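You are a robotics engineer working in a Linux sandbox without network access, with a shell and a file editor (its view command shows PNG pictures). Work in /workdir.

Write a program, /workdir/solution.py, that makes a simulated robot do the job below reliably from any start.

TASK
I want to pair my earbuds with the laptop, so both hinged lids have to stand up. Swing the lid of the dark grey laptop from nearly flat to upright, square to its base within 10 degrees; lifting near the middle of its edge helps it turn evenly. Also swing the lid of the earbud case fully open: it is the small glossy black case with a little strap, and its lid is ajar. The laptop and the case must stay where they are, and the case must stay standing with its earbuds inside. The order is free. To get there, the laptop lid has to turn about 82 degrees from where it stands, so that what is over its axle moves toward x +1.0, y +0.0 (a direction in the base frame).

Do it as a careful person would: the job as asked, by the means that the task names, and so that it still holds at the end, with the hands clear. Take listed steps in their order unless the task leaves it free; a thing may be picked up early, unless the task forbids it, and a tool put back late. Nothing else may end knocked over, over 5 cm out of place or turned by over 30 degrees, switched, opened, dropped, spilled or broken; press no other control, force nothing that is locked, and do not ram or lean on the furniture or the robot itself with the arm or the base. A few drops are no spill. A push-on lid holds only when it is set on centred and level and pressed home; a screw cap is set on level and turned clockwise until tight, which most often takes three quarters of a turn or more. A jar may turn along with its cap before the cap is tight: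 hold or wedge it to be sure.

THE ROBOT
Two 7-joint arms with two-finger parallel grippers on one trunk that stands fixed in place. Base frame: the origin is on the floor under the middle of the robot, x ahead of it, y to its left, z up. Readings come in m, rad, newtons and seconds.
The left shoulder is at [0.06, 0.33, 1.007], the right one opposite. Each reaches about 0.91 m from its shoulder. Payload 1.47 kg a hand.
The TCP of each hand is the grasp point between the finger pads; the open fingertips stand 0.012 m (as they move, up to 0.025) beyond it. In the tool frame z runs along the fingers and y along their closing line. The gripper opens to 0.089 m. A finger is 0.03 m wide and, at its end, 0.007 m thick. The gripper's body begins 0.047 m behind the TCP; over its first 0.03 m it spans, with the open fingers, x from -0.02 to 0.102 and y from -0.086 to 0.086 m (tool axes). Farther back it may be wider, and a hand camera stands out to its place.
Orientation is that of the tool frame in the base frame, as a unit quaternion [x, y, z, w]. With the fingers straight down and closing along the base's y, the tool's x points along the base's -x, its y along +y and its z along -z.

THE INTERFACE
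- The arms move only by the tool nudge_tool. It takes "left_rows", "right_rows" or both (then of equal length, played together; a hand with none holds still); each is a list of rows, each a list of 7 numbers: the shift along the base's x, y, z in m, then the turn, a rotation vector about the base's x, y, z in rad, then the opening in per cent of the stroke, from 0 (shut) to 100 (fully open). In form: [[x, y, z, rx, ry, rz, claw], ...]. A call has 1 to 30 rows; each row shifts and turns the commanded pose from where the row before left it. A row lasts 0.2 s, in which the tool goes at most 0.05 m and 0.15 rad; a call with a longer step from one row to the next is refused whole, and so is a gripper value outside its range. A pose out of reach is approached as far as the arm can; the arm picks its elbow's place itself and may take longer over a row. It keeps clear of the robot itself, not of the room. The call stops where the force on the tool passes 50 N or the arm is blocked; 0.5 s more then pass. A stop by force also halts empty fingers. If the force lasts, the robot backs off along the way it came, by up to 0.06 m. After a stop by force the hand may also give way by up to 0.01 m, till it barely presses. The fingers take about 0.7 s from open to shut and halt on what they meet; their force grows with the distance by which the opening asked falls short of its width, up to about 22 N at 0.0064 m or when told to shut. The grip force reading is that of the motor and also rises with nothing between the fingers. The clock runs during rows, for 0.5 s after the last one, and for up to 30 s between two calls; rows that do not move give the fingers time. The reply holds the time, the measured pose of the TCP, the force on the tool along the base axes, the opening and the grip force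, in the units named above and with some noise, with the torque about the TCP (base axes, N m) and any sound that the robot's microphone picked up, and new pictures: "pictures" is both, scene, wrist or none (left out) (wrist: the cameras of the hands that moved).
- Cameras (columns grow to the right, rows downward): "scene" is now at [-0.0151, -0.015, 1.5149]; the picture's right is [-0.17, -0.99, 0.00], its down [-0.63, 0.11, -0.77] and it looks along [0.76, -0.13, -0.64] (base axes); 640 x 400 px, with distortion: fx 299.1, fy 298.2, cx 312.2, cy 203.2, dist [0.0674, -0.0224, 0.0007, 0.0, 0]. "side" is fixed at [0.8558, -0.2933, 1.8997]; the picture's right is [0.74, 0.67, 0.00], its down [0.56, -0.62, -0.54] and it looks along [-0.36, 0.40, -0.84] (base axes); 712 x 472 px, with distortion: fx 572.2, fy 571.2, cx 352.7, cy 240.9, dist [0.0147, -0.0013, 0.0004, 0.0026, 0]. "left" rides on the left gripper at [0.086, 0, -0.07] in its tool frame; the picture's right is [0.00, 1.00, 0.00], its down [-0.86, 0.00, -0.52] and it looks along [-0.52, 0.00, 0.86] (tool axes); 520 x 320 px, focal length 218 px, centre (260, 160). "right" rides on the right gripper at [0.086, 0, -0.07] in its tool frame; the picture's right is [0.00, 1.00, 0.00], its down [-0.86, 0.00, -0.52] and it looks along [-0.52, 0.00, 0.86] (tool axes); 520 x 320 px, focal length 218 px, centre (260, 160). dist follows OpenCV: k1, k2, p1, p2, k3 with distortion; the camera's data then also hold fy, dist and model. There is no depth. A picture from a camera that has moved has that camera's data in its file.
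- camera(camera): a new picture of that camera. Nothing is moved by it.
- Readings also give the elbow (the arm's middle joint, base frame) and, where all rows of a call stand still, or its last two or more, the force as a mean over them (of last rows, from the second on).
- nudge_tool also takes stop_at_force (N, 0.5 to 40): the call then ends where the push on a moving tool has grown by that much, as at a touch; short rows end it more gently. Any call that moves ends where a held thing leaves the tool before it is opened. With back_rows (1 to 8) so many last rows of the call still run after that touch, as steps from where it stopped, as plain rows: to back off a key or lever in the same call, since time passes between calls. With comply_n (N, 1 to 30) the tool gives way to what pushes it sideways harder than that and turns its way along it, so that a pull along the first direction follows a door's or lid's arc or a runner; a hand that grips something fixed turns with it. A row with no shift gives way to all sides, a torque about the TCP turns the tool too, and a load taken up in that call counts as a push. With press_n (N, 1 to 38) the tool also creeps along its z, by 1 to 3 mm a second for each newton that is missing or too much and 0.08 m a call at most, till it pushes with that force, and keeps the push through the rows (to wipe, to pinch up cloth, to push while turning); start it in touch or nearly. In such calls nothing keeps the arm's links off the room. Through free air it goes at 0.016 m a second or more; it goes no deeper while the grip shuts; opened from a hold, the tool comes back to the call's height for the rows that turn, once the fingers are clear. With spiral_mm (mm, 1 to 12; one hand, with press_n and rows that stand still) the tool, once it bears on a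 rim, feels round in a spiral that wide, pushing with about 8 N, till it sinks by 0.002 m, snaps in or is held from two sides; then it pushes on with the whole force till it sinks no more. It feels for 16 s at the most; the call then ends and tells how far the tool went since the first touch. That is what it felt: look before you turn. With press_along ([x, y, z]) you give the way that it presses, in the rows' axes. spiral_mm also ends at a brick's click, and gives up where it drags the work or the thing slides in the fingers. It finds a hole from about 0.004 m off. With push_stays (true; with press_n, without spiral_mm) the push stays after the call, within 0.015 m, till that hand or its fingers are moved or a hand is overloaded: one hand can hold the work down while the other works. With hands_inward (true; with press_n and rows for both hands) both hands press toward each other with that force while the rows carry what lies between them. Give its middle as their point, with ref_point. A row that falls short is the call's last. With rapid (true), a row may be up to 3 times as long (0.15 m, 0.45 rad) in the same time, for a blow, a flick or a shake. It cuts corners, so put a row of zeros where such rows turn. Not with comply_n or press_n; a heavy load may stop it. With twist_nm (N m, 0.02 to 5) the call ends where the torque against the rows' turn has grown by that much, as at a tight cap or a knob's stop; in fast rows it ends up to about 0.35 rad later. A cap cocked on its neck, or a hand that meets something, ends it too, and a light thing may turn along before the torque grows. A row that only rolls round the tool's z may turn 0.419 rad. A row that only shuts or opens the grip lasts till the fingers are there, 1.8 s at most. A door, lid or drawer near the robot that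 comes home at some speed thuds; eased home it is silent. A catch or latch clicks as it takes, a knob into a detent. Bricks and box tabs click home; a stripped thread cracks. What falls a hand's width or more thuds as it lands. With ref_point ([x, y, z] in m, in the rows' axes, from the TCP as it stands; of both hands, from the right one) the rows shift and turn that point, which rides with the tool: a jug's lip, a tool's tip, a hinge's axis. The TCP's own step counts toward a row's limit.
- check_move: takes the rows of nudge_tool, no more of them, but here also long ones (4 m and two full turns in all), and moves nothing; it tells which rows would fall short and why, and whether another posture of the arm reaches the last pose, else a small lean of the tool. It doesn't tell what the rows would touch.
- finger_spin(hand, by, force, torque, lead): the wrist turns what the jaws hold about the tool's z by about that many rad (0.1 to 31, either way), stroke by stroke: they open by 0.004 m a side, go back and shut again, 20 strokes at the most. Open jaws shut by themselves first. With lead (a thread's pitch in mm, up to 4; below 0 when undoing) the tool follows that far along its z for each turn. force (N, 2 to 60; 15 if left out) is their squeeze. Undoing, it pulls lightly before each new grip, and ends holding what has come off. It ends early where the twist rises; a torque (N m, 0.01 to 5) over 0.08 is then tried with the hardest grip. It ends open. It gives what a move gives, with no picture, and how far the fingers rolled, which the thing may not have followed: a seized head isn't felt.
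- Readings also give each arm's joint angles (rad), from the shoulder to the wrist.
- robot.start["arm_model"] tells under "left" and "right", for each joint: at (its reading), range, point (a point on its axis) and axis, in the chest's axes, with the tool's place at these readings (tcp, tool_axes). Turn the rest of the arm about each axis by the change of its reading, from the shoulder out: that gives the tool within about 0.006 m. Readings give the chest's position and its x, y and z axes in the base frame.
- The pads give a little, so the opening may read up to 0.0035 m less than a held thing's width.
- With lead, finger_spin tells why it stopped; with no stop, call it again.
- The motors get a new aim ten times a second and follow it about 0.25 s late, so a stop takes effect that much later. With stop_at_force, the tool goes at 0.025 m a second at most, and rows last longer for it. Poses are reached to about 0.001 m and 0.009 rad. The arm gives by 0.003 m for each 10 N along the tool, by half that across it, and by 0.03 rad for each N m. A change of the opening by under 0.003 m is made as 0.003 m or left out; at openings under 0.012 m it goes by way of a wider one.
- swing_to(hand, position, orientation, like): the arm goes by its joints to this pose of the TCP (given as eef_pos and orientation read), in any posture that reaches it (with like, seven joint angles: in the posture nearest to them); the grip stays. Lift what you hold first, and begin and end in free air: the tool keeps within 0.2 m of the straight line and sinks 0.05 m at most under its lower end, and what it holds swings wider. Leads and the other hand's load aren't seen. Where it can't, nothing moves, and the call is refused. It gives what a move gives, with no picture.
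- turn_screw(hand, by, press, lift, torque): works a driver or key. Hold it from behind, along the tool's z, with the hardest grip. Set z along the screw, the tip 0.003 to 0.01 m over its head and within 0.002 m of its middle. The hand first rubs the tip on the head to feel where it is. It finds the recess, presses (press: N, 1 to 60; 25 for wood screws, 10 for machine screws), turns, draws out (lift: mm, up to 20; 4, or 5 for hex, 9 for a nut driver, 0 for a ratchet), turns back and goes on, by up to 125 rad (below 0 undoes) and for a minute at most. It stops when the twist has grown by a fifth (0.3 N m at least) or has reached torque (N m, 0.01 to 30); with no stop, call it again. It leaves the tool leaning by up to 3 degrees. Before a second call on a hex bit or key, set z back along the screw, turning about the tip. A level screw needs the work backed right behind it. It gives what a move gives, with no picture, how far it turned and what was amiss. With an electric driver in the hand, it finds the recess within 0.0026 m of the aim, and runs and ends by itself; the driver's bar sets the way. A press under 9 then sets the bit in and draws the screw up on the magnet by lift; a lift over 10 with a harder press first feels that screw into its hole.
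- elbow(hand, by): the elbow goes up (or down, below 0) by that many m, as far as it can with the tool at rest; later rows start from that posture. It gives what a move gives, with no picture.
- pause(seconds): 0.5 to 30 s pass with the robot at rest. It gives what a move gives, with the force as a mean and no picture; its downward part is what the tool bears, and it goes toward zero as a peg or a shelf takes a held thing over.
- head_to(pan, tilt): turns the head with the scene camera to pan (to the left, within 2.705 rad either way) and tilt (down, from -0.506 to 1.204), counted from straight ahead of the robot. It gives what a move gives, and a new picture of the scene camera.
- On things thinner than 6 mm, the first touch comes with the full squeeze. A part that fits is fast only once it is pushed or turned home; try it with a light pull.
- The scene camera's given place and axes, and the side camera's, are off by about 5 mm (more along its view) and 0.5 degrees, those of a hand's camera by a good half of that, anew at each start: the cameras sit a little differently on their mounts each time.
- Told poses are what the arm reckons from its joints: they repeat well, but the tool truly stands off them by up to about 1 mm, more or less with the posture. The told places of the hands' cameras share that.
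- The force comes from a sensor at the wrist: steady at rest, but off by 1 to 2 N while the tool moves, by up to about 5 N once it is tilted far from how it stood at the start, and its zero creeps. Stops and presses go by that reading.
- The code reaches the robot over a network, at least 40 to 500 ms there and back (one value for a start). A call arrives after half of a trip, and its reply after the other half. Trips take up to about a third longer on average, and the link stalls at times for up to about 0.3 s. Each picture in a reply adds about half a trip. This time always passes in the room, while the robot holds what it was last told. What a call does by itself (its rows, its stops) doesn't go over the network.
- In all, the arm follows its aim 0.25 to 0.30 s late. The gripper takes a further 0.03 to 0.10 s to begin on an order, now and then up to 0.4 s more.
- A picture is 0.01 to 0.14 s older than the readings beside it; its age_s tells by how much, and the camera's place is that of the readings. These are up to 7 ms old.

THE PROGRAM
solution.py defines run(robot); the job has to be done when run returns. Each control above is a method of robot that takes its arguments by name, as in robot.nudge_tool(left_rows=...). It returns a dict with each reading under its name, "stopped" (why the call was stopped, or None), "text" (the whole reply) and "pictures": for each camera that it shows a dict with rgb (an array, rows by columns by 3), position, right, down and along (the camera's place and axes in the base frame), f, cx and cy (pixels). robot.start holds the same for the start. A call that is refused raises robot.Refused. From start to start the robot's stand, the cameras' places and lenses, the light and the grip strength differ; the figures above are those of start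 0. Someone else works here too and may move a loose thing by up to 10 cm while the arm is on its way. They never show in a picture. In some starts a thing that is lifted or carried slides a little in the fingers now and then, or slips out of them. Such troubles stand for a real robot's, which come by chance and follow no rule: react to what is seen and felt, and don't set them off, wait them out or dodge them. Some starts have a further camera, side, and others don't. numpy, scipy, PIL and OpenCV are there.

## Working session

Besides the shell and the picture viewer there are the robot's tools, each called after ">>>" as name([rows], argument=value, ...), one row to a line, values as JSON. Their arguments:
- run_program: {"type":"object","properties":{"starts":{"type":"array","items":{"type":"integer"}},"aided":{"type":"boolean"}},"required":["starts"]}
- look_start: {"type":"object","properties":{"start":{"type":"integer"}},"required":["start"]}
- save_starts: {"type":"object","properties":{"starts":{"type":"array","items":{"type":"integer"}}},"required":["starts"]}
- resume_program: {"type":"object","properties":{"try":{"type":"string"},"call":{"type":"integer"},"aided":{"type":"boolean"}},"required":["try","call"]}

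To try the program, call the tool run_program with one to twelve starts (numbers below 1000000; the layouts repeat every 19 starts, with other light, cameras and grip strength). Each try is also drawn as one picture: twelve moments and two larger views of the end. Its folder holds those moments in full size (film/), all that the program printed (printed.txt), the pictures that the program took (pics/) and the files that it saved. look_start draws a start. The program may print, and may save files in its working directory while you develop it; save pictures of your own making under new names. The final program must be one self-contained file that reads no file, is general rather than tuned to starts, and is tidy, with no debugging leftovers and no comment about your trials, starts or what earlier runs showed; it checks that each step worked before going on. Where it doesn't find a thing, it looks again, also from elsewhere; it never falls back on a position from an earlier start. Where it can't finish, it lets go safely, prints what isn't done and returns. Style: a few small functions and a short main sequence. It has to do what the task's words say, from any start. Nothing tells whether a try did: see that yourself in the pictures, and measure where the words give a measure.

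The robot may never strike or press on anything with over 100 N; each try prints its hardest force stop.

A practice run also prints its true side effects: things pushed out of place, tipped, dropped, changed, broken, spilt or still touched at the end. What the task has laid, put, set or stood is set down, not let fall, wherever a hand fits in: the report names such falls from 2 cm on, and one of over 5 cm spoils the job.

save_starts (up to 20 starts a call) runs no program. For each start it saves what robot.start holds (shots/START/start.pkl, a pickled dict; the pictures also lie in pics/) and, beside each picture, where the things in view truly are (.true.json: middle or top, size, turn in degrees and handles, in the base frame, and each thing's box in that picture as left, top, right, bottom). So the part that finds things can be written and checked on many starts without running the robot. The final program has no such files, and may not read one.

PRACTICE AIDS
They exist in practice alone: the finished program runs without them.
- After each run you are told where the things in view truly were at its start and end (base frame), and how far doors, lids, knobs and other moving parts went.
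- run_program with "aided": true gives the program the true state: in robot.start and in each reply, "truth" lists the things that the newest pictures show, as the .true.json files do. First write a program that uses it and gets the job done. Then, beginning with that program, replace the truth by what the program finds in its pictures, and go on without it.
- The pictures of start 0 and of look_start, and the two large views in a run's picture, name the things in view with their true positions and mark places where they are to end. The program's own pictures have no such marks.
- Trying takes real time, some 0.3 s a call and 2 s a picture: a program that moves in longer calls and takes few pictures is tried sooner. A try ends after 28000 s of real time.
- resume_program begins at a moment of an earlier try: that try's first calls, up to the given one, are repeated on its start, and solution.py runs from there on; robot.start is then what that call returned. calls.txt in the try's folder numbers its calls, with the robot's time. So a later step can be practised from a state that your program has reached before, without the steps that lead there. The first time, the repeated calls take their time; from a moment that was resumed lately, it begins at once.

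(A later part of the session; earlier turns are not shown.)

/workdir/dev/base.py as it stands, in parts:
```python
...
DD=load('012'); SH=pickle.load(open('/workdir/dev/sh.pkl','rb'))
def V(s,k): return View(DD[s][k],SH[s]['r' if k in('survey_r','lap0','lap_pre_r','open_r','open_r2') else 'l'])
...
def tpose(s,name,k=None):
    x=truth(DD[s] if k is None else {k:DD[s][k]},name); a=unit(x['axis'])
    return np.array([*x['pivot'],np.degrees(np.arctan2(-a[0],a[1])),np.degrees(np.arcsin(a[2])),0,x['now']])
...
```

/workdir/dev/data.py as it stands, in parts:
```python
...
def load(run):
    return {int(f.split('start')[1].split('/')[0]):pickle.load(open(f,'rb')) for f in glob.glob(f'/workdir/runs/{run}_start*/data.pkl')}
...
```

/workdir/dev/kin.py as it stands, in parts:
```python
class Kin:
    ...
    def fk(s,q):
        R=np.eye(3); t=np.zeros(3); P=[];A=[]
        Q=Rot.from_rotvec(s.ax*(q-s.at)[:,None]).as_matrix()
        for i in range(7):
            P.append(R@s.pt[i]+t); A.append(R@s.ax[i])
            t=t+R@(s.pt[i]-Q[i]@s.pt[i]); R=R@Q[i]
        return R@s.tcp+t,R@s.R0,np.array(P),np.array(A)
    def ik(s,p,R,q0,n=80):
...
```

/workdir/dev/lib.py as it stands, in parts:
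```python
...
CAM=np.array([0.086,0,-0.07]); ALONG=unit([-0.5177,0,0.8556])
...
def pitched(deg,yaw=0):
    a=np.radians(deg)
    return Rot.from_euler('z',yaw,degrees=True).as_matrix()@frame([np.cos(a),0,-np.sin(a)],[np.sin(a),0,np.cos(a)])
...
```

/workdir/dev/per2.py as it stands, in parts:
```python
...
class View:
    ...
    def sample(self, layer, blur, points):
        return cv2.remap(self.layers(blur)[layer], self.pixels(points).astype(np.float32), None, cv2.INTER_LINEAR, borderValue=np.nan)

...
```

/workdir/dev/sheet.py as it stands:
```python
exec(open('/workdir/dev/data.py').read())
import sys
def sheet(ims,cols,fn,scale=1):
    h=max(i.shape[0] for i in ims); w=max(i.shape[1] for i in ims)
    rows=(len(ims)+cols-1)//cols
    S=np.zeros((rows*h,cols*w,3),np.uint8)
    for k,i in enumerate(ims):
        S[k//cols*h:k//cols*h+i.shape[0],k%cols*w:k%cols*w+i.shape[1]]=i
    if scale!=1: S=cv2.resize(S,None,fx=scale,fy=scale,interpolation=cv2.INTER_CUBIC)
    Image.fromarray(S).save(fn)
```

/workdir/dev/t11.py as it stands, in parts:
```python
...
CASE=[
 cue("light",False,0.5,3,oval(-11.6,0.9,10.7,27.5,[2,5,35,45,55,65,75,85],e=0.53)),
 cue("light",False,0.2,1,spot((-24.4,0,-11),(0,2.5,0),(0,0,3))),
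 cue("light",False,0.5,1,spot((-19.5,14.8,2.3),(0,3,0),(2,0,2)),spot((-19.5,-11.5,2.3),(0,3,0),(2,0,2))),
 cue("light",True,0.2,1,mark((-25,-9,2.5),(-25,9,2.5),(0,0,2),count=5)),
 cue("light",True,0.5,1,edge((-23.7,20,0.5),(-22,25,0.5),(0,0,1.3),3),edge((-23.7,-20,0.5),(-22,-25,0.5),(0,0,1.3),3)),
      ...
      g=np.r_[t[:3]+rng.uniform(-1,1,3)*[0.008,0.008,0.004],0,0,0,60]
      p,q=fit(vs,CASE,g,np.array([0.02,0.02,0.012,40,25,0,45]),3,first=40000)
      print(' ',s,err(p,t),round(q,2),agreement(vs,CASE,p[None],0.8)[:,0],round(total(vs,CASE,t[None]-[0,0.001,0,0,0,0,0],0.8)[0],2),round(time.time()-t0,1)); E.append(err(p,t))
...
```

```bash
cd /workdir; sed -i "s/first=40000/first=30000/" dev/t11.py; python dev/t11.py
```

```text
['mid']
  4 [  7.   -1.1 -10.5  -0.1   0.6   0.   22.9] 5.37 [0.74 0.8  0.79 0.14 0.42 0.44 0.71 0.44] 3.82 0.5
  5 [ 1.5 -3.2 -4.6 -1.6 -0.4  0.  22.1] 4.6 [0.7  0.13 0.77 0.17 0.47 0.41 0.48 0.62] 2.34 0.5
  6 [ 5.1 -0.3 -5.3 -1.8 -0.1  0.  22.5] 5.59 [0.68 0.85 0.85 0.31 0.63 0.36 0.43 0.65] 2.54 0.5
  7 [ 1.2 -4.2 -1.6 -5.2 -5.   0.  21. ] 5.03 [ 0.78 -0.03  0.83  0.2   0.66  0.37  0.59  0.72] 3.61 0.5
  8 [ 3.7 -1.8 -4.5 -1.2 -1.7  0.  21.4] 5.76 [0.81 0.92 0.84 0.25 0.55 0.36 0.42 0.42] 5.19 0.5
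  9 [-3.4 -2.6  3.3 -5.8 -7.5  0.  -4.4] 5.08 [ 0.8   0.    0.87  0.61  0.68 -0.2   0.72  0.72] 4.8 0.5
  10 [ 6.3 -1.1 -7.5 -1.5 -0.7  0.  22.8] 5.84 [0.79 0.85 0.86 0.19 0.52 0.4  0.63 0.67] 4.55 0.5
  11 [ 4.6 -2.1 -4.6 -1.8 -1.4  0.  21.8] 5.82 [0.77 0.93 0.82 0.23 0.61 0.35 0.53 0.57] 4.55 0.5
  12 [ 6.  -1.2 -8.8 -1.  -0.7  0.  24.2] 6.13 [0.78 0.94 0.91 0.23 0.56 0.41 0.67 0.78] 4.84 0.5
  13 [ 0.1 -2.7 -2.7 -4.7 -4.3  0.  20.5] 5.2 [0.68 0.81 0.81 0.26 0.62 0.38 0.29 0.26] 3.2 0.5
  14 [ 1.1 -4.  -1.  -3.6 -3.5  0.  21.6] 5.97 [0.76 0.95 0.86 0.29 0.58 0.38 0.53 0.69] 2.89 0.5
  15 [ 3.5 -1.7 -2.3 -0.3 -0.2  0.  21.9] 5.86 [0.84 0.83 0.91 0.16 0.42 0.42 0.45 0.74] 4.31 0.5
  median [ 3.6  -1.95 -4.55 -1.7  -1.05  0.   21.85] std [2.92 1.16 3.56 1.86 2.36 0.   7.37]
['mid', 'close0', 'close1']
  4 [ 0.5  0.2 -1.6  0.6  1.2  0.   3.2] 5.75 [0.81 0.89 0.9  0.37 0.59 0.1  0.61 0.36] 4.15 1.1
  5 [-0.9 -3.  -0.5 -1.2  0.2  0.   3. ] 5.39 [0.77 0.66 0.82 0.52 0.56 0.12 0.42 0.41] 3.0 1.1
  6 [-0.2  0.8  1.1 -0.7 -0.6  0.   2.9] 6.4 [0.81 0.93 0.93 0.87 0.71 0.06 0.46 0.51] 1.94 1.1
  7 [-0.3 -2.8  0.3 -1.7 -1.5  0.   2.9] 6.21 [0.84 0.65 0.92 0.77 0.72 0.08 0.54 0.55] 4.53 1.1
  8 [ 0.5 -1.2 -0.8 -0.4 -0.4  0.   3.2] 6.1 [0.86 0.52 0.89 0.81 0.76 0.09 0.48 0.4 ] 5.11 1.1
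  9 [-0.2 -0.5 -0.3 -0.2  0.1  0.   3.4] 6.14 [0.85 0.62 0.91 0.53 0.74 0.2  0.62 0.54] 5.18 1.1
  10 [-0.1 -0.3  0.3 -0.8 -0.1  0.   2.4] 6.26 [0.86 0.9  0.92 0.57 0.72 0.12 0.48 0.42] 4.57 1.1
  11 [ 0.8 -1.3 -0.  -0.9 -0.7  0.   2.6] 6.28 [0.85 0.92 0.88 0.79 0.71 0.04 0.41 0.39] 4.5 1.1
  12 [-0.3 -0.3 -0.7 -0.8 -1.3  0.   3.2] 6.6 [0.86 0.91 0.93 0.7  0.79 0.21 0.5  0.49] 5.07 1.1
  13 [-1.3 -1.4 -0.5 -1.1 -0.8  0.   2.9] 6.12 [0.8  0.88 0.9  0.72 0.69 0.15 0.46 0.33] 4.67 1.1
  14 [-0.8 -2.9  1.  -0.5 -0.5  0.   2.9] 6.49 [0.82 0.96 0.92 0.73 0.75 0.13 0.58 0.5 ] 3.67 1.1
  15 [-0.4 -1.2  1.5 -0.3 -0.   0.   2.7] 6.46 [0.88 0.83 0.93 0.52 0.82 0.18 0.56 0.51] 4.37 1.1
  median [-0.25 -1.2  -0.15 -0.75 -0.45  0.    2.9 ] std [0.58 1.18 0.86 0.55 0.69 0.   0.27]
['pre']
  4 [ 1.4 -0.6 -3.7  0.7  1.1  0.   3.4] 6.11 [0.86 0.7  0.93 0.58 0.85 0.21 0.3  0.2 ] 4.18 0.5
  5 [ 1.9 -3.8 -4.5 -0.9  0.6  0.  27. ] 5.76 [0.82 0.89 0.89 0.75 0.18 0.38 0.29 0.12] 4.67 0.5
  6 [ 0.4  0.6  0.6 -1.1 -2.3  0.   1. ] 6.43 [ 0.75  0.97  0.95  0.95  0.93 -0.08  0.44  0.48] 2.17 0.5
  7 [ 0.3 -1.6 -0.3  0.7  0.9  0.   3.4] 6.45 [0.82 0.96 0.92 0.91 0.83 0.06 0.33 0.28] 5.05 0.5
  8 [ 1.  -2.1 -2.4 -1.2 -2.1  0.   2.6] 6.65 [ 0.84  0.96  0.93  0.99  0.91 -0.06  0.38  0.41] 6.26 0.5
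  9 [ 0.9 -0.5 -2.   1.1  1.   0.   3.5] 6.57 [0.9  0.73 0.94 0.88 0.84 0.19 0.35 0.25] 4.77 0.5
  10 [ 1.1 -0.7 -2.1  0.   0.5  0.   2.5] 6.38 [0.85 0.96 0.94 0.65 0.9  0.16 0.31 0.18] 4.65 0.5
  11 [ 1.4 -1.8 -1.6 -1.1 -2.   0.   2.3] 6.44 [ 0.79  0.97  0.93  0.96  0.89 -0.07  0.39  0.39] 4.54 0.5
  12 [ 1.3 -1.  -4.6 -0.7 -2.   0.   3.6] 6.83 [0.87 0.97 0.93 0.88 0.95 0.11 0.37 0.41] 4.09 0.5
  13 [-0.4 -1.6 -2.5 -0.8 -1.4  0.   3. ] 6.5 [0.82 0.91 0.95 0.85 0.91 0.05 0.38 0.35] 3.95 0.5
  14 [-0.1 -2.9 -0.5 -0.1 -0.6  0.   3.3] 6.41 [0.82 0.95 0.94 0.88 0.83 0.07 0.31 0.25] 4.19 0.5
  15 [ 0.4 -0.6  0.1  3.   3.6  0.   3.7] 6.72 [0.91 0.99 0.96 0.72 0.81 0.26 0.3  0.21] 5.13 0.5
  median [ 0.95 -1.3  -2.05 -0.4  -0.05  0.    3.35] std [0.65 1.14 1.65 1.19 1.73 0.   6.69]
['close0', 'close1', 'pre']
  4 [ 0.2  0.1 -1.3  0.3  0.7  0.   3.2] 6.15 [0.84 0.83 0.92 0.62 0.68 0.1  0.55 0.37] 4.27 1.1
  5 [-0.1 -2.9 -0.7  0.1  1.1  0.   2.6] 5.97 [0.83 0.91 0.9  0.65 0.66 0.08 0.37 0.19] 3.77 1.1
  6 [ 0.   1.   0.9 -0.4 -0.4  0.   2.8] 6.63 [0.83 0.98 0.94 0.99 0.76 0.01 0.46 0.45] 1.82 1.1
  7 [ 0.3 -2.2 -0.3 -0.6 -0.6  0.   2.8] 6.63 [0.86 0.98 0.94 0.91 0.77 0.07 0.44 0.37] 5.01 1.1
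  8 [-0.1 -1.3 -0.4 -0.6 -0.8  0.   2.9] 6.34 [0.86 0.56 0.93 0.96 0.81 0.02 0.48 0.46] 5.47 1.1
  9 [ 0.1 -0.2 -0.5  0.5  0.6  0.   3.3] 6.67 [0.89 0.88 0.93 0.81 0.78 0.2  0.48 0.35] 5.17 1.1
  10 [-0.1 -0.1  0.1 -0.3  0.1  0.   2.4] 6.54 [0.87 0.97 0.94 0.75 0.77 0.13 0.41 0.31] 4.6 1.1
  11 [ 0.7 -1.1  0.1  0.  -0.3  0.   2.6] 6.42 [ 0.85  0.94  0.92  0.95  0.73 -0.02  0.38  0.33] 4.5 1.1
  12 [-0.6 -0.1 -0.5  0.6 -0.3  0.   3.5] 6.8 [0.88 0.93 0.93 0.91 0.83 0.12 0.47 0.42] 4.82 1.1
  13 [-1.2 -1.1 -0.4 -0.2 -0.3  0.   2.8] 6.6 [0.85 0.92 0.94 0.91 0.78 0.1  0.48 0.33] 4.92 1.0
  14 [-0.7 -2.6  0.6 -0.2 -0.4  0.   3.3] 6.71 [0.85 0.96 0.95 0.93 0.76 0.11 0.51 0.4 ] 4.1 1.0
  15 [-0.2 -1.2  1.1 -0.4 -0.4  0.   3. ] 6.9 [0.91 0.92 0.95 0.74 0.83 0.26 0.52 0.36] 4.64 1.0
  median [-0.1  -1.1  -0.35 -0.2  -0.3   0.    2.85] std [0.48 1.13 0.67 0.39 0.56 0.   0.32]
['above']
  4 [-0.8 -2.3 -4.  -2.7 -7.1  0.  -3.5] 5.96 [0.91 0.04 0.1  0.92 0.81 0.44 0.84 0.96] 4.01 0.5
  5 [-1.2 -3.7 -2.9 -2.6 -7.2  0.  -2.1] 5.68 [0.89 0.05 0.05 0.85 0.81 0.35 0.85 0.94] 3.45 0.5
  6 [ 0.4 -0.8 -0.6 -1.1 -3.2  0.  -1.6] 5.81 [ 0.91  0.12  0.44  0.69  0.9  -0.02  0.96  0.93] 4.97 0.5
  7 [ 0.1 -3.1 -3.8 -2.7 -4.4  0.  -2.7] 6.06 [0.93 0.17 0.13 0.93 0.78 0.33 0.94 0.95] 4.55 0.5
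  8 [ 0.3 -2.2 -3.9 -1.  -6.8  0.  -3.9] 6.19 [0.91 0.22 0.42 0.92 0.71 0.22 0.95 0.97] 4.55 0.5
  9 [ 0.2 -1.2 -2.7 -2.2 -4.7  0.  -3.3] 5.99 [0.94 0.1  0.4  0.68 0.77 0.28 0.92 0.97] 4.8 0.5
  10 [ 1.  -0.9 -2.1 -1.5 -5.2  0.  -5.2] 6.17 [0.94 0.07 0.38 0.88 0.82 0.23 0.95 0.97] 3.99 0.5
  11 [ 1.1 -2.  -3.2 -2.6 -2.1  0.  -4.6] 5.57 [0.82 0.09 0.13 0.93 0.82 0.17 0.96 0.96] 4.08 0.5
  12 [-0.6 -1.1 -3.6 -2.2 -5.9  0.  -2.2] 6.32 [0.95 0.22 0.13 0.93 0.83 0.43 0.91 0.97] 4.42 0.5
  13 [-0.9 -1.9 -2.8 -0.9 -7.1  0.  -2.8] 6.2 [0.94 0.25 0.25 0.96 0.67 0.3  0.91 0.97] 3.74 0.5
  14 [-0.1 -4.  -3.1 -1.7 -7.5  0.  -3.8] 6.13 [0.93 0.1  0.3  0.94 0.76 0.27 0.95 0.98] 3.62 0.5
  15 [ 1.  -1.8 -2.6 -2.7 -4.   0.  -4.1] 6.36 [0.94 0.16 0.29 0.95 0.85 0.35 0.93 0.97] 4.75 0.5
  median [ 0.15 -1.95 -3.   -2.2  -5.55  0.   -3.4 ] std [0.75 1.01 0.9  0.68 1.7  0.   1.03]
['above', 'after0']
  4 [-0.2 -1.3 -0.4 -3.3 -2.   0.  -4.9] 6.53 [0.91 0.44 0.51 0.83 0.51 0.58 0.9  0.95] 4.96 0.8
  5 [-0.4 -3.1 -0.4 -2.3 -1.6  0.  -4. ] 6.47 [0.9  0.37 0.59 0.85 0.5  0.56 0.88 0.94] 3.61 0.8
  6 [ 0.7  0.4  1.8 -1.  -1.   0.  -1.4] 6.88 [0.88 0.53 0.69 0.8  0.88 0.41 0.97 0.9 ] 4.03 0.8
  7 [ 0.7 -2.3  0.7 -2.6 -0.9  0.  -3.8] 6.76 [0.9  0.53 0.53 0.92 0.57 0.56 0.94 0.95] 5.47 0.8
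  8 [ 0.5 -1.4  0.4 -1.6 -1.6  0.  -4.4] 6.81 [0.92 0.5  0.66 0.9  0.5  0.55 0.94 0.96] 6.0 0.8
  9 [ 0.6 -0.5  0.2 -2.1 -1.7  0.  -4.1] 6.76 [0.95 0.48 0.7  0.7  0.58 0.53 0.92 0.93] 5.94 0.8
  10 [ 1.1 -0.2 -0.2 -2.1 -0.1  0.  -4.9] 6.75 [0.93 0.49 0.61 0.82 0.59 0.5  0.94 0.93] 5.37 0.8
  11 [ 1.3 -1.2  0.9 -1.8 -1.2  0.  -4.9] 6.63 [0.87 0.45 0.55 0.91 0.64 0.52 0.94 0.95] 4.58 0.8
  12 [ 0.3 -0.2  0.1 -1.8 -1.2  0.  -4.1] 6.94 [0.93 0.49 0.69 0.94 0.58 0.5  0.95 0.96] 5.71 0.8
  13 [-0.5 -1.3 -0.2 -1.3 -1.2  0.  -3.9] 6.73 [0.89 0.54 0.63 0.92 0.5  0.53 0.91 0.95] 4.7 0.8
  14 [ 0.2 -3.2  0.1 -2.5 -1.7  0.  -4.1] 6.7 [0.91 0.42 0.6  0.92 0.57 0.52 0.94 0.95] 4.81 0.8
  15 [ 0.7 -1.7  1.1 -2.9 -2.   0.  -3.6] 6.67 [0.94 0.46 0.51 0.87 0.54 0.56 0.91 0.94] 5.12 0.8
  median [ 0.55 -1.3   0.15 -2.1  -1.4   0.   -4.1 ] std [0.54 1.08 0.64 0.63 0.51 0.   0.89]
```

```bash
cd /workdir; cat > dev/t12.py <<'E'
exec(open('dev/base.py').read())
from scipy.ndimage import maximum_filter, percentile_filter, gaussian_filter
def lone(views,height):
    x,y=np.meshgrid(np.arange(0.35,1.0,0.005),np.arange(-0.7,0.7,0.005),indexing='ij')
    ground=np.dstack([x,y,np.full_like(x,height)])
    out=[]
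    for v in views:
        detail=np.abs(v.sample('light',0.8,ground)-v.sample('light',4,ground))
        busy=gaussian_filter(np.nan_to_num(detail),2.5)
        rr=np.hypot(*np.mgrid[-14:15,-14:15]); 
        around=percentile_filter(busy,70,footprint=(rr>12.5)&(rr<13.5))
        out.append(np.where(np.isnan(detail),np.nan,busy-1.5*around))
    s=np.nan_to_num(np.fmin.reduce(out))
    pk=(s==maximum_filter(s,15))&(s>0.01)
    o=np.argsort(-s[pk])
    return s,ground[pk][o],s[pk][o],out
ims=[]
for s in sorted(DD):
    t0=time.time()
    for ks in(('survey_l','survey_r'),('open_l','open_r2')):
        sc,P,q,out=lone([V(s,k) for k in ks],0.975); t=tpose(s,'earbud case lid')
        print(s,[(((p-t[:3])[:2]*1000).round().astype(int).tolist(),round(float(v),3)) for p,v in zip(P[:4],q[:4])],round(time.time()-t0,2))
    if s<8: ims+=[cv2.applyColorMap(np.clip(np.nan_to_num(m)[::-1,::-1]*800+100,0,255).astype(np.uint8),cv2.COLORMAP_TURBO)[...,::-1] for m in out+[sc]]
sheet(ims,3,'pics/lone.png',2)
E
python dev/t12.py
```

```text
4 [([328, 146], 0.311), ([313, -149], 0.298), ([308, 381], 0.244), ([383, 381], 0.234)] 0.07
4 [([333, -834], 0.296), ([318, 381], 0.269), ([328, 146], 0.263), ([338, -694], 0.251)] 0.14
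5 [([243, 381], 0.245), ([158, 381], 0.242), ([333, 381], 0.238), ([73, 381], 0.225)] 0.07
5 [([243, 381], 0.249), ([333, 381], 0.243), ([163, 381], 0.24), ([288, -594], 0.193)] 0.14
6 [([208, -574], 0.205), ([-322, 201], 0.195), ([143, 371], 0.174), ([283, -729], 0.167)] 0.07
6 [([-327, 196], 0.189), ([148, 371], 0.17), ([153, 236], 0.163), ([-7, -9], 0.143)] 0.14
7 [([333, 146], 0.457), ([328, -699], 0.353), ([333, -774], 0.335), ([248, 381], 0.242)] 0.07
7 [([333, 146], 0.449), ([338, -834], 0.36), ([333, -699], 0.328), ([333, -754], 0.286)] 0.14
8 [([333, 386], 0.284), ([263, 386], 0.266), ([268, -9], 0.244), ([-202, 366], 0.198)] 0.07
8 [([333, 386], 0.287), ([258, 386], 0.265), ([168, 386], 0.245), ([268, -9], 0.239)] 0.14
9 [([333, 146], 0.416), ([383, 381], 0.276), ([323, -754], 0.271), ([178, 381], 0.269)] 0.07
9 [([333, 146], 0.37), ([323, -824], 0.321), ([253, 381], 0.271), ([383, 381], 0.267)] 0.14
10 [([333, 386], 0.282), ([258, 391], 0.266), ([168, 386], 0.255), ([33, 386], 0.251)] 0.07
10 [([333, 386], 0.279), ([263, 386], 0.273), ([168, 386], 0.262), ([38, 386], 0.254)] 0.14
11 [([333, 151], 0.511), ([328, -699], 0.396), ([328, -764], 0.334), ([383, 386], 0.282)] 0.07
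11 [([333, 151], 0.477), ([333, -839], 0.372), ([328, -699], 0.349), ([328, -754], 0.295)] 0.14
12 [([333, 376], 0.284), ([248, 381], 0.28), ([263, -9], 0.272), ([153, 376], 0.269)] 0.07
12 [([313, 381], 0.285), ([248, 381], 0.281), ([153, 376], 0.272), ([263, -9], 0.269)] 0.14
13 [([333, 381], 0.25), ([263, -4], 0.24), ([243, 381], 0.239), ([163, 381], 0.219)] 0.07
13 [([333, -819], 0.374), ([263, -9], 0.241), ([333, 381], 0.238), ([243, 381], 0.231)] 0.14
14 [([243, 381], 0.217), ([268, -14], 0.216), ([173, 381], 0.209), ([333, 381], 0.209)] 0.07
14 [([243, 381], 0.228), ([268, -24], 0.222), ([328, 381], 0.216), ([173, 381], 0.211)] 0.13
15 [([-12, 381], 0.274), ([83, 381], 0.251), ([248, 386], 0.246), ([333, 386], 0.238)] 0.07
15 [([-12, 381], 0.273), ([333, 386], 0.262), ([83, 381], 0.246), ([168, 386], 0.246)] 0.14
```

View /workdir/pics/lone.png

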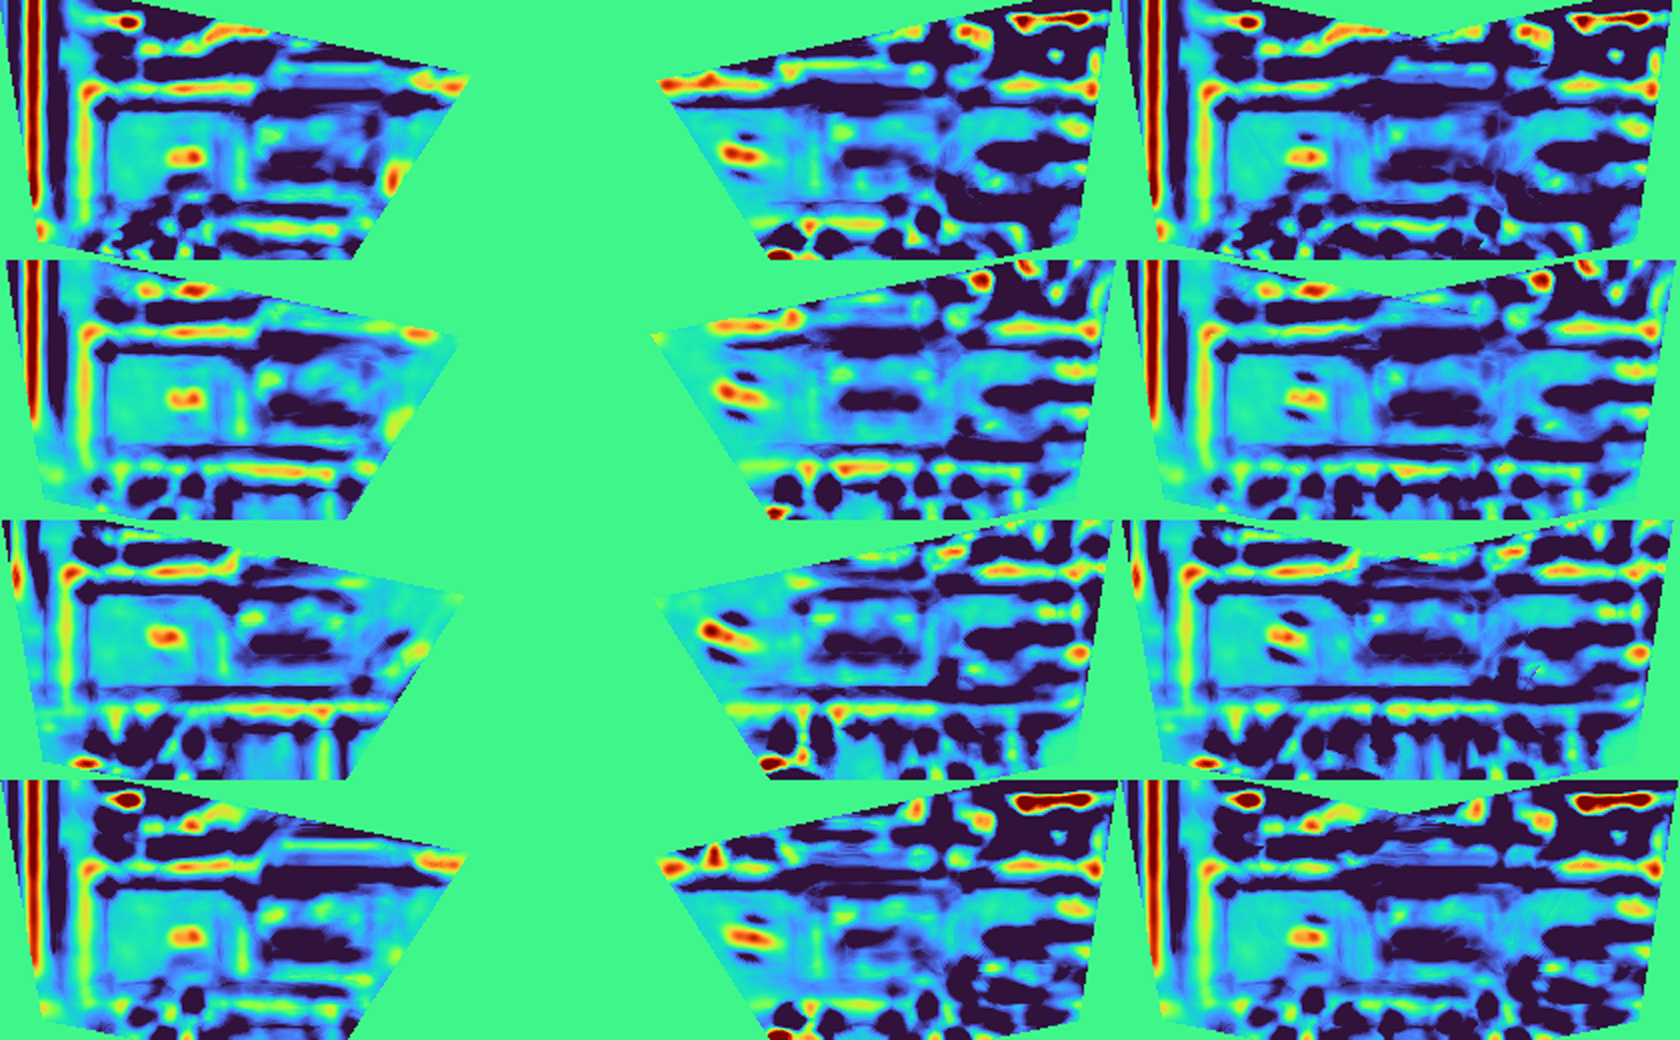

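```bash
cd /workdir; cat > dev/t13.py <<'E'
exec(open('dev/t11.py').read().split('\nif __name__')[0])
from scipy.ndimage import maximum_filter, gaussian_filter
def lone(views,lap):
    back,side=np.meshgrid(np.arange(-0.36,0.04,0.005),np.arange(-0.6,0.6,0.005),indexing='ij')
    ground=lap[:3]+Rotation.from_euler('z',lap[3],degrees=True).apply(np.column_stack([back.ravel(),side.ravel(),np.full(back.size,0.028)])).reshape(*back.shape,3)
    out=[]
    rr=np.hypot(*np.mgrid[-14:15,-14:15]); 
    for v in views:
        detail=np.abs(v.sample('light',0.8,ground)-v.sample('light',4,ground))
        out.append(np.where(np.isnan(detail),np.nan,gaussian_filter(np.nan_to_num(detail),2.5)))
    busy=np.nan_to_num(np.fmin.reduce(out))
    s=busy-0.6*maximum_filter(busy,footprint=np.abs(rr-13)<0.5)
    pk=(s==maximum_filter(s,15))&(s>0.01)&((np.abs(side)>0.2)|(back<-0.27))
    o=np.argsort(-s[pk])
    return s,ground[pk][o],s[pk][o],out
for s in sorted(DD):
    t0=time.time()
    for ks in(('survey_l','survey_r'),('open_l','open_r2')):
        vs=[V(s,k) for k in ks]
        sc,P,q,out=lone(vs,tpose(s,'laptop lid')); t=tpose(s,'earbud case lid')
        R=[]
        for p,v in zip(P[:6],q):
            f,fq=fit(vs,CASE[:5],np.r_[p+[0.01,0,0],0,0,0,30],np.array([0.025,0.025,0.01,35,22,0,0]),1.5,first=6000,rounds=14)
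            R.append((((p-t[:3])[:2]*1000).round().astype(int).tolist(),round(float(v),2),round(float(fq),2)))
            if np.linalg.norm(p-t[:3])<0.04: e=err(f,t)
        print(s,R,e[:5],round(time.time()-t0,2))
E
python dev/t13.py
```

```text
4 [([175, -824], 0.2, 0.96), ([-5, -19], 0.18, 1.67), ([-95, -669], 0.18, 1.58), ([-220, 71], 0.18, 0.78), ([-180, -504], 0.14, 0.96), ([175, -19], 0.12, 0.5)] [-4.5 -2.3  3.6 -1.  -1.3] 1.37
4 [([175, -829], 0.2, 0.91), ([-95, -669], 0.19, 1.61), ([-10, -14], 0.17, 1.66), ([-220, 71], 0.16, 0.78), ([-220, -509], 0.14, 0.98), ([175, -19], 0.13, 0.5)] [-4.4 -2.   4.  -0.4  0.3] 2.71
5 [([-10, -14], 0.14, 1.19), ([-200, -484], 0.14, 0.7), ([155, -864], 0.12, 0.73), ([55, -829], 0.12, 0.64), ([-200, 16], 0.12, 0.57), ([-185, -619], 0.12, 0.52)] [-3.9 -1.1 -0.2  2.6  6.1] 1.32
5 [([-10, -14], 0.14, 1.19), ([175, -824], 0.13, 0.75), ([-200, 16], 0.12, 0.58), ([55, -834], 0.12, 0.6), ([-185, -619], 0.11, 0.52), ([170, -19], 0.1, 0.57)] [  2.    2.2 -10.    8.8  18. ] 2.64
6 [([-5, -14], 0.19, 1.61), ([-90, -649], 0.16, 1.66), ([-45, -894], 0.16, 1.17), ([175, 116], 0.15, 0.75), ([175, -934], 0.14, 0.87), ([165, 1], 0.13, 0.71)] [ 2.5  1.4 -1.1  0.9  2.7] 1.33
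6 [([-5, -9], 0.18, 1.63), ([-45, -894], 0.17, 1.22), ([175, -934], 0.16, 0.85), ([-95, -649], 0.16, 1.61), ([175, 116], 0.14, 0.76), ([165, 1], 0.12, 0.71)] [ 10.5 -12.9   7.9 -33.9  13.8] 2.63
7 [([175, -824], 0.17, 0.89), ([-210, 36], 0.16, 0.85), ([-220, -504], 0.16, 1.0), ([-10, -19], 0.15, 2.03), ([60, -834], 0.12, 0.47), ([-65, -619], 0.12, 1.37)] [ 1.5 -3.3 -2.1  0.4  1. ] 1.29
7 [([-220, -504], 0.17, 0.92), ([175, -834], 0.16, 0.84), ([-5, -19], 0.15, 2.03), ([-210, 31], 0.14, 0.9), ([175, -624], 0.13, 1.18), ([-85, -649], 0.12, 1.29)] [ 0.9 -3.2 -1.  -1.4  0.8] 2.59
8 [([-10, -9], 0.16, 1.77), ([-200, -484], 0.15, 0.59), ([175, -824], 0.15, 0.78), ([175, 121], 0.13, 0.8), ([-80, -634], 0.12, 1.1), ([175, -29], 0.12, 0.91)] [-2.4 -0.5  4.3 -0.6  0.7] 1.34
8 [([-10, -9], 0.16, 1.73), ([175, -824], 0.14, 0.73), ([175, 121], 0.13, 0.79), ([175, -34], 0.12, 0.94), ([-45, -619], 0.12, 1.11), ([155, 261], 0.11, 0.59)] [-2.2 -0.1  4.4 -0.3  0.8] 2.68
9 [([-10, -14], 0.15, 1.65), ([-70, -659], 0.14, 1.37), ([-220, 11], 0.12, 1.1), ([175, 91], 0.11, 0.83), ([155, -864], 0.11, 0.83), ([-220, -504], 0.11, 0.86)] [ 1.6 -0.6 -3.8  0.9  0.6] 1.33
9 [([-10, -14], 0.16, 1.74), ([-95, -644], 0.14, 1.14), ([-210, 36], 0.13, 0.96), ([-220, -504], 0.11, 0.74), ([155, -864], 0.11, 0.79), ([175, 96], 0.11, 0.78)] [ 3.8  0.1 -9.9  2.6  6.2] 2.66
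10 [([-205, 21], 0.21, 0.76), ([-10, -9], 0.17, 1.76), ([175, -824], 0.15, 0.86), ([-90, -639], 0.14, 1.31), ([160, 261], 0.13, 0.7), ([-205, -489], 0.13, 0.72)] [ 2.5  3.7 -4.2  7.3 14.1] 1.35
10 [([-210, 21], 0.19, 0.82), ([-5, -14], 0.16, 1.9), ([175, -824], 0.16, 0.81), ([160, 261], 0.13, 0.71), ([175, -24], 0.12, 1.12), ([175, 151], 0.12, 0.73)] [-0.9  0.1  2.  -0.2  1.8] 2.7
11 [([-10, -19], 0.16, 1.9), ([-215, 36], 0.16, 0.82), ([175, -824], 0.14, 0.93), ([-220, 161], 0.12, 0.78), ([-220, -504], 0.12, 0.95), ([175, 76], 0.11, 1.07)] [ 0.7 -1.6  0.2 -0.3  0.2] 1.34
11 [([-10, -14], 0.16, 1.94), ([175, -824], 0.15, 0.69), ([-220, -504], 0.15, 0.92), ([-205, 31], 0.14, 0.85), ([-85, -649], 0.12, 1.26), ([175, 241], 0.11, 0.85)] [ 1.4 -1.7 -0.5  0.6  1.5] 2.63
12 [([-10, -14], 0.18, 2.51), ([-100, -639], 0.15, 1.56), ([175, 111], 0.14, 1.29), ([-200, 156], 0.13, 0.67), ([-200, 26], 0.13, 0.72), ([175, -824], 0.12, 1.03)] [ 0.4 -0.7 -5.1 -0.2  1. ] 1.27
12 [([-10, -14], 0.17, 2.5), ([-95, -634], 0.16, 1.31), ([175, 111], 0.15, 0.93), ([175, -559], 0.13, 1.13), ([160, -869], 0.13, 1.05), ([-200, 161], 0.13, 0.68)] [ 0.6 -0.2 -4.4  0.7  1.9] 2.53
13 [([-5, -14], 0.16, 1.46), ([-200, -484], 0.13, 0.65), ([175, 111], 0.13, 0.7), ([-100, -644], 0.13, 1.13), ([155, -859], 0.11, 0.68), ([-210, 16], 0.1, 0.64)] [-1.  -1.5 -3.6  0.6  2. ] 1.28
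13 [([-10, -9], 0.16, 1.43), ([-75, -649], 0.13, 1.01), ([155, -859], 0.12, 0.76), ([175, -64], 0.1, 0.7), ([175, -649], 0.1, 0.55), ([-200, 21], 0.1, 0.61)] [-2.2 -1.7 -2.5  1.2  1.1] 2.57
14 [([-10, -14], 0.18, 1.85), ([-90, -644], 0.16, 1.17), ([-200, 21], 0.14, 0.74), ([175, 111], 0.13, 0.85), ([175, -829], 0.12, 0.74), ([50, -834], 0.12, 0.41)] [ 2.7 -2.3 -4.4  6.7  9.7] 1.28
14 [([-10, -14], 0.17, 1.74), ([-200, 16], 0.16, 0.72), ([-85, -644], 0.15, 1.22), ([175, -829], 0.13, 0.79), ([175, 106], 0.12, 1.18), ([175, -64], 0.12, 1.19)] [ 0.1 -3.4  0.  -0.2  1. ] 2.58
15 [([-10, -14], 0.16, 1.92), ([-205, -479], 0.15, 0.59), ([175, -829], 0.14, 0.7), ([55, -834], 0.13, 0.43), ([-85, -644], 0.13, 1.2), ([155, 261], 0.13, 0.8)] [  8.2   1.6 -10.    9.1  13.7] 1.28
15 [([175, -829], 0.15, 0.81), ([-10, -9], 0.15, 1.97), ([-95, -649], 0.13, 1.28), ([175, 146], 0.13, 0.8), ([55, -834], 0.13, 0.57), ([155, 261], 0.13, 0.81)] [ 7.8  2.  -9.5 10.5 15.4] 2.52
```

```bash
cd /workdir; cat dev/kin.py; python -c "
import pickle
d=pickle.load(open('shots/0/start.pkl','rb'))
for j in d['arm_model']['left']['joints'] if 'joints' in d['arm_model']['left'] else d['arm_model']['left'].items(): print(j)
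"; cat runs/012_start6/printed.txt runs/012_start5/printed.txt runs/012_start4/printed.txt
```

```text
class Kin:
    def __init__(s,start,hand):
        m=start['arm_model'][hand]; o=np.array(start['chest position'])
        s.at=np.array(m['at']); s.lim=np.array(m['range']); s.pt=np.array(m['point'])+o
        s.ax=np.array([unit(a) for a in m['axis']]); s.tcp=np.array(m['tcp'])+o
        s.R0=Rot.from_matrix(np.array(m['tool_axes']).T).as_matrix()
    def fk(s,q):
        R=np.eye(3); t=np.zeros(3); P=[];A=[]
        Q=Rot.from_rotvec(s.ax*(q-s.at)[:,None]).as_matrix()
        for i in range(7):
            P.append(R@s.pt[i]+t); A.append(R@s.ax[i])
            t=t+R@(s.pt[i]-Q[i]@s.pt[i]); R=R@Q[i]
        return R@s.tcp+t,R@s.R0,np.array(P),np.array(A)
    def ik(s,p,R,q0,n=80):
        q=np.array(q0,float)
        for _ in range(n):
            t,Q,P,A=s.fk(q)
            e=np.r_[p-t,0.3*Rot.from_matrix(R@Q.T).as_rotvec()]
            if np.linalg.norm(e)<2e-4: return q
            J=np.vstack([np.cross(A,t-P).T,0.3*A.T])
            dq=J.T@np.linalg.solve(J@J.T+1e-4*np.eye(6),e)
            q=np.clip(q+dq*min(1,0.4/np.abs(dq).max()),s.lim[:,0]+0.03,s.lim[:,1]-0.03)
        return None
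('at', [0.90391, -0.37053, -0.14539, 1.36502, -0.06248, 2.14257, -2.40768])
('range', [[-3.05433, 3.05433], [-2.02458, 2.05949], [-3.05433, 3.05433], [-0.05236, 3.15905], [-3.05433, 3.05433], [-1.65806, 3.10669], [-3.05433, 3.05433]])
('point', [[0.06, 0.33, 0.0], [0.06, 0.33, 0.0], [-0.0056, 0.4134, 0.2731], [0.0303, 0.38, 0.2919], [0.2162, 0.2187, 0.5423], [0.2162, 0.2187, 0.5423], [0.2727, 0.1677, 0.4453]])
('axis', [[0.0, 0.0, -1.0], [0.7857, 0.6186, 0.0], [0.224, -0.2845, -0.9321], [0.6939, 0.7181, -0.0525], [-0.6241, 0.5635, -0.5412], [0.6701, 0.7423, 0.0001], [-0.0001, -0.0001, 1.0]])
('slides', [False, False, False, False, False, False, False])
('tcp', [0.2727, 0.1677, 0.2955])
('tool_axes', [[-1.0, 0.0004, -0.0001], [0.0004, 1.0, 0.0001], [0.0001, 0.0001, -1.0]])
[0.091, 0.319, -0.305, 1.785, -2.075, -0.497, 2.269]
['left hand out of reach, approached as far as the arm can: row 20 (row 20: the arm is stretched; short by 0.003 m and 0.0 rad)']
[([0.852, -0.05, 0.946], 89.8), ([0.712, 0.284, 0.973], 70.3)]
[1.637, -0.194, -1.557, 2.409, -0.463, -0.077, 0.59]
[([0.802, -0.1, 0.946], 89.8), ([0.662, 0.234, 0.973], 95.0)]
[1.08, -0.267, -1.072, 2.513, -0.955, -0.054, 1.018]
[([0.752, -0.1, 0.946], 89.8), ([0.612, 0.234, 0.973], 95.0)]
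```

```bash
cd /workdir; cat > dev/t14.py <<'E'
exec(open('dev/lib.py').read()); exec(open('dev/kin.py').read())
np.set_printoptions(precision=2,linewidth=200)
K=Kin(pickle.load(open('shots/0/start.pkl','rb')),'left')
def look_pose(target,yaw,elev,dist,pitch,az=0):
    e=np.radians(elev); Z=Rot.from_euler('z',yaw+az,degrees=True).as_matrix()
    R=pitched(pitch,yaw)
    return np.asarray(target)-Z@[np.cos(e),0,-np.sin(e)]*dist-R@CAM,R
M=Rot.from_euler('x',-17.5,degrees=True).as_matrix()
for o in([0.712,0.284,0.973],[0.662,0.234,0.973],[0.612,0.234,0.973],[0.52,0.234,0.973],[0.66,0.134,0.973],[0.66,0.36,0.973]):
    o=np.array(o); print(o)
    yaw=np.degrees(np.arctan2(o[1]-0.33,o[0]-0.06))
    def pose(f,u,pitch):
        R=M@pitched(pitch); return o+M@[f,0,u]-R@[0.015,0,0.0245],R
    for n,(p,R) in dict(a=look_pose(o,yaw,52,0.22,52,30),b=look_pose(o,yaw,52,0.22,52,-30),pre=pose(-0.055,0.02,50),entry=pose(-0.017,0.007,50),end=pose(0.007,0.0185,72)).items():
        q=K.ik(p,R,[0,0.2,0,2.1,0,0.4,0]); print('  ',n,p,q, None if q is None else K.fk(q)[2][3])
E
python dev/t14.py
```

```text
[0.71 0.28 0.97]
   a [0.57 0.23 1.04] [ 0.1  -0.27  0.11  2.39 -0.17  0.36  0.29] [0.03 0.33 1.3 ]
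   b [0.58 0.36 1.04] [-0.04 -0.26 -0.03  2.39  0.22  0.36 -0.32] [0.03 0.33 1.3 ]
   pre [0.63 0.29 1.  ] [-0.09 -0.03  0.17  2.26  0.81  0.25 -0.53] [0.1  0.32 1.3 ]
   entry [0.67 0.29 0.99] [-0.17  0.11  0.26  2.14  0.76  0.22 -0.5 ] [0.14 0.33 1.29]
   end [0.7  0.3  1.01] [-0.13  0.33  0.11  1.63  0.34  0.9  -0.15] [0.2  0.34 1.27]
[0.66 0.23 0.97]
   a [0.51 0.19 1.04] [ 0.15 -0.43  0.17  2.53 -0.09  0.38  0.24] [-0.01  0.33  1.3 ]
   b [0.53 0.32 1.04] [ 0.   -0.42 -0.    2.52  0.25  0.39 -0.36] [-0.01  0.33  1.3 ]
   pre [0.58 0.24 1.  ] [ 0.14 -0.17  0.07  2.44  0.69  0.16 -0.31] [0.06 0.33 1.3 ]
   entry [0.62 0.24 0.99] [ 0.05 -0.03  0.16  2.32  0.74  0.14 -0.37] [0.1  0.32 1.3 ]
   end [0.65 0.25 1.01] [-0.08  0.16  0.15  1.86  0.34  0.81 -0.08] [0.16 0.33 1.29]
[0.61 0.23 0.97]
   a [0.46 0.19 1.04] [ 0.18 -0.62  0.18  2.66 -0.03  0.44  0.21] [-0.07  0.34  1.27]
   b [0.48 0.33 1.04] [-0.01 -0.61 -0.    2.66  0.26  0.45 -0.38] [-0.07  0.33  1.28]
   pre [0.53 0.24 1.  ] [ 0.16 -0.35  0.08  2.61  0.65  0.16 -0.25] [0.01 0.33 1.3 ]
   entry [0.57 0.24 0.99] [ 0.19 -0.19  0.05  2.49  0.74  0.12 -0.35] [0.06 0.33 1.3 ]
   end [0.6  0.25 1.01] [-0.09 -0.01  0.16  2.05  0.38  0.78 -0.11] [0.11 0.33 1.3 ]
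[0.52 0.23 0.97]
   a [0.37 0.2  1.04] [ 0.26 -1.05  0.22  2.86  0.08  0.67  0.18] [-0.16  0.38  1.2 ]
   b [0.39 0.33 1.04] [-0.03 -1.03 -0.04  2.86  0.2   0.68 -0.39] [-0.16  0.33  1.2 ]
   pre [0.44 0.24 1.  ] [ 0.12 -0.76  0.15  2.89  0.57  0.29 -0.1 ] [-0.1   0.34  1.26]
   entry [0.48 0.24 0.99] [ 0.18 -0.54  0.11  2.8   0.63  0.16 -0.18] [-0.04  0.34  1.29]
   end [0.51 0.25 1.01] [-0.06 -0.32  0.14  2.36  0.44  0.79 -0.14] [0.02 0.32 1.3 ]
[0.66 0.13 0.97]
   a [0.5  0.11 1.04] [ 0.21 -0.35  0.25  2.46 -0.04  0.36  0.19] [0.   0.33 1.3 ]
   b [0.55 0.24 1.04] [ 0.09 -0.34  0.08  2.46  0.31  0.38 -0.4 ] [0.01 0.33 1.3 ]
   pre [0.58 0.14 1.  ] [ 0.09 -0.11  0.28  2.42  0.13  0.08  0.36] [0.08 0.31 1.3 ]
   entry [0.62 0.14 0.99] [0.12 0.04 0.21 2.3  0.03 0.05 0.42] [0.12 0.31 1.3 ]
   end [0.65 0.15 1.01] [0.09 0.2  0.18 1.82 0.24 0.75 0.16] [0.17 0.31 1.28]
[0.66 0.36 0.97]
   a [0.52 0.29 1.04] [ 0.05 -0.45  0.06  2.55 -0.2   0.4   0.32] [-0.02  0.33  1.29]
   b [0.51 0.42 1.04] [-0.1  -0.46 -0.11  2.55  0.14  0.39 -0.28] [-0.02  0.33  1.29]
   pre [0.58 0.37 1.  ] [-0.12 -0.18  0.02  2.39  0.93  0.38 -0.78] [0.06 0.33 1.3 ]
   entry [0.62 0.36 0.99] [-0.21 -0.04  0.13  2.27  0.98  0.35 -0.81] [0.1  0.33 1.3 ]
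   end [0.65 0.37 1.01] [-0.25  0.18  0.07  1.81  0.42  0.93 -0.34] [0.16 0.35 1.29]
```

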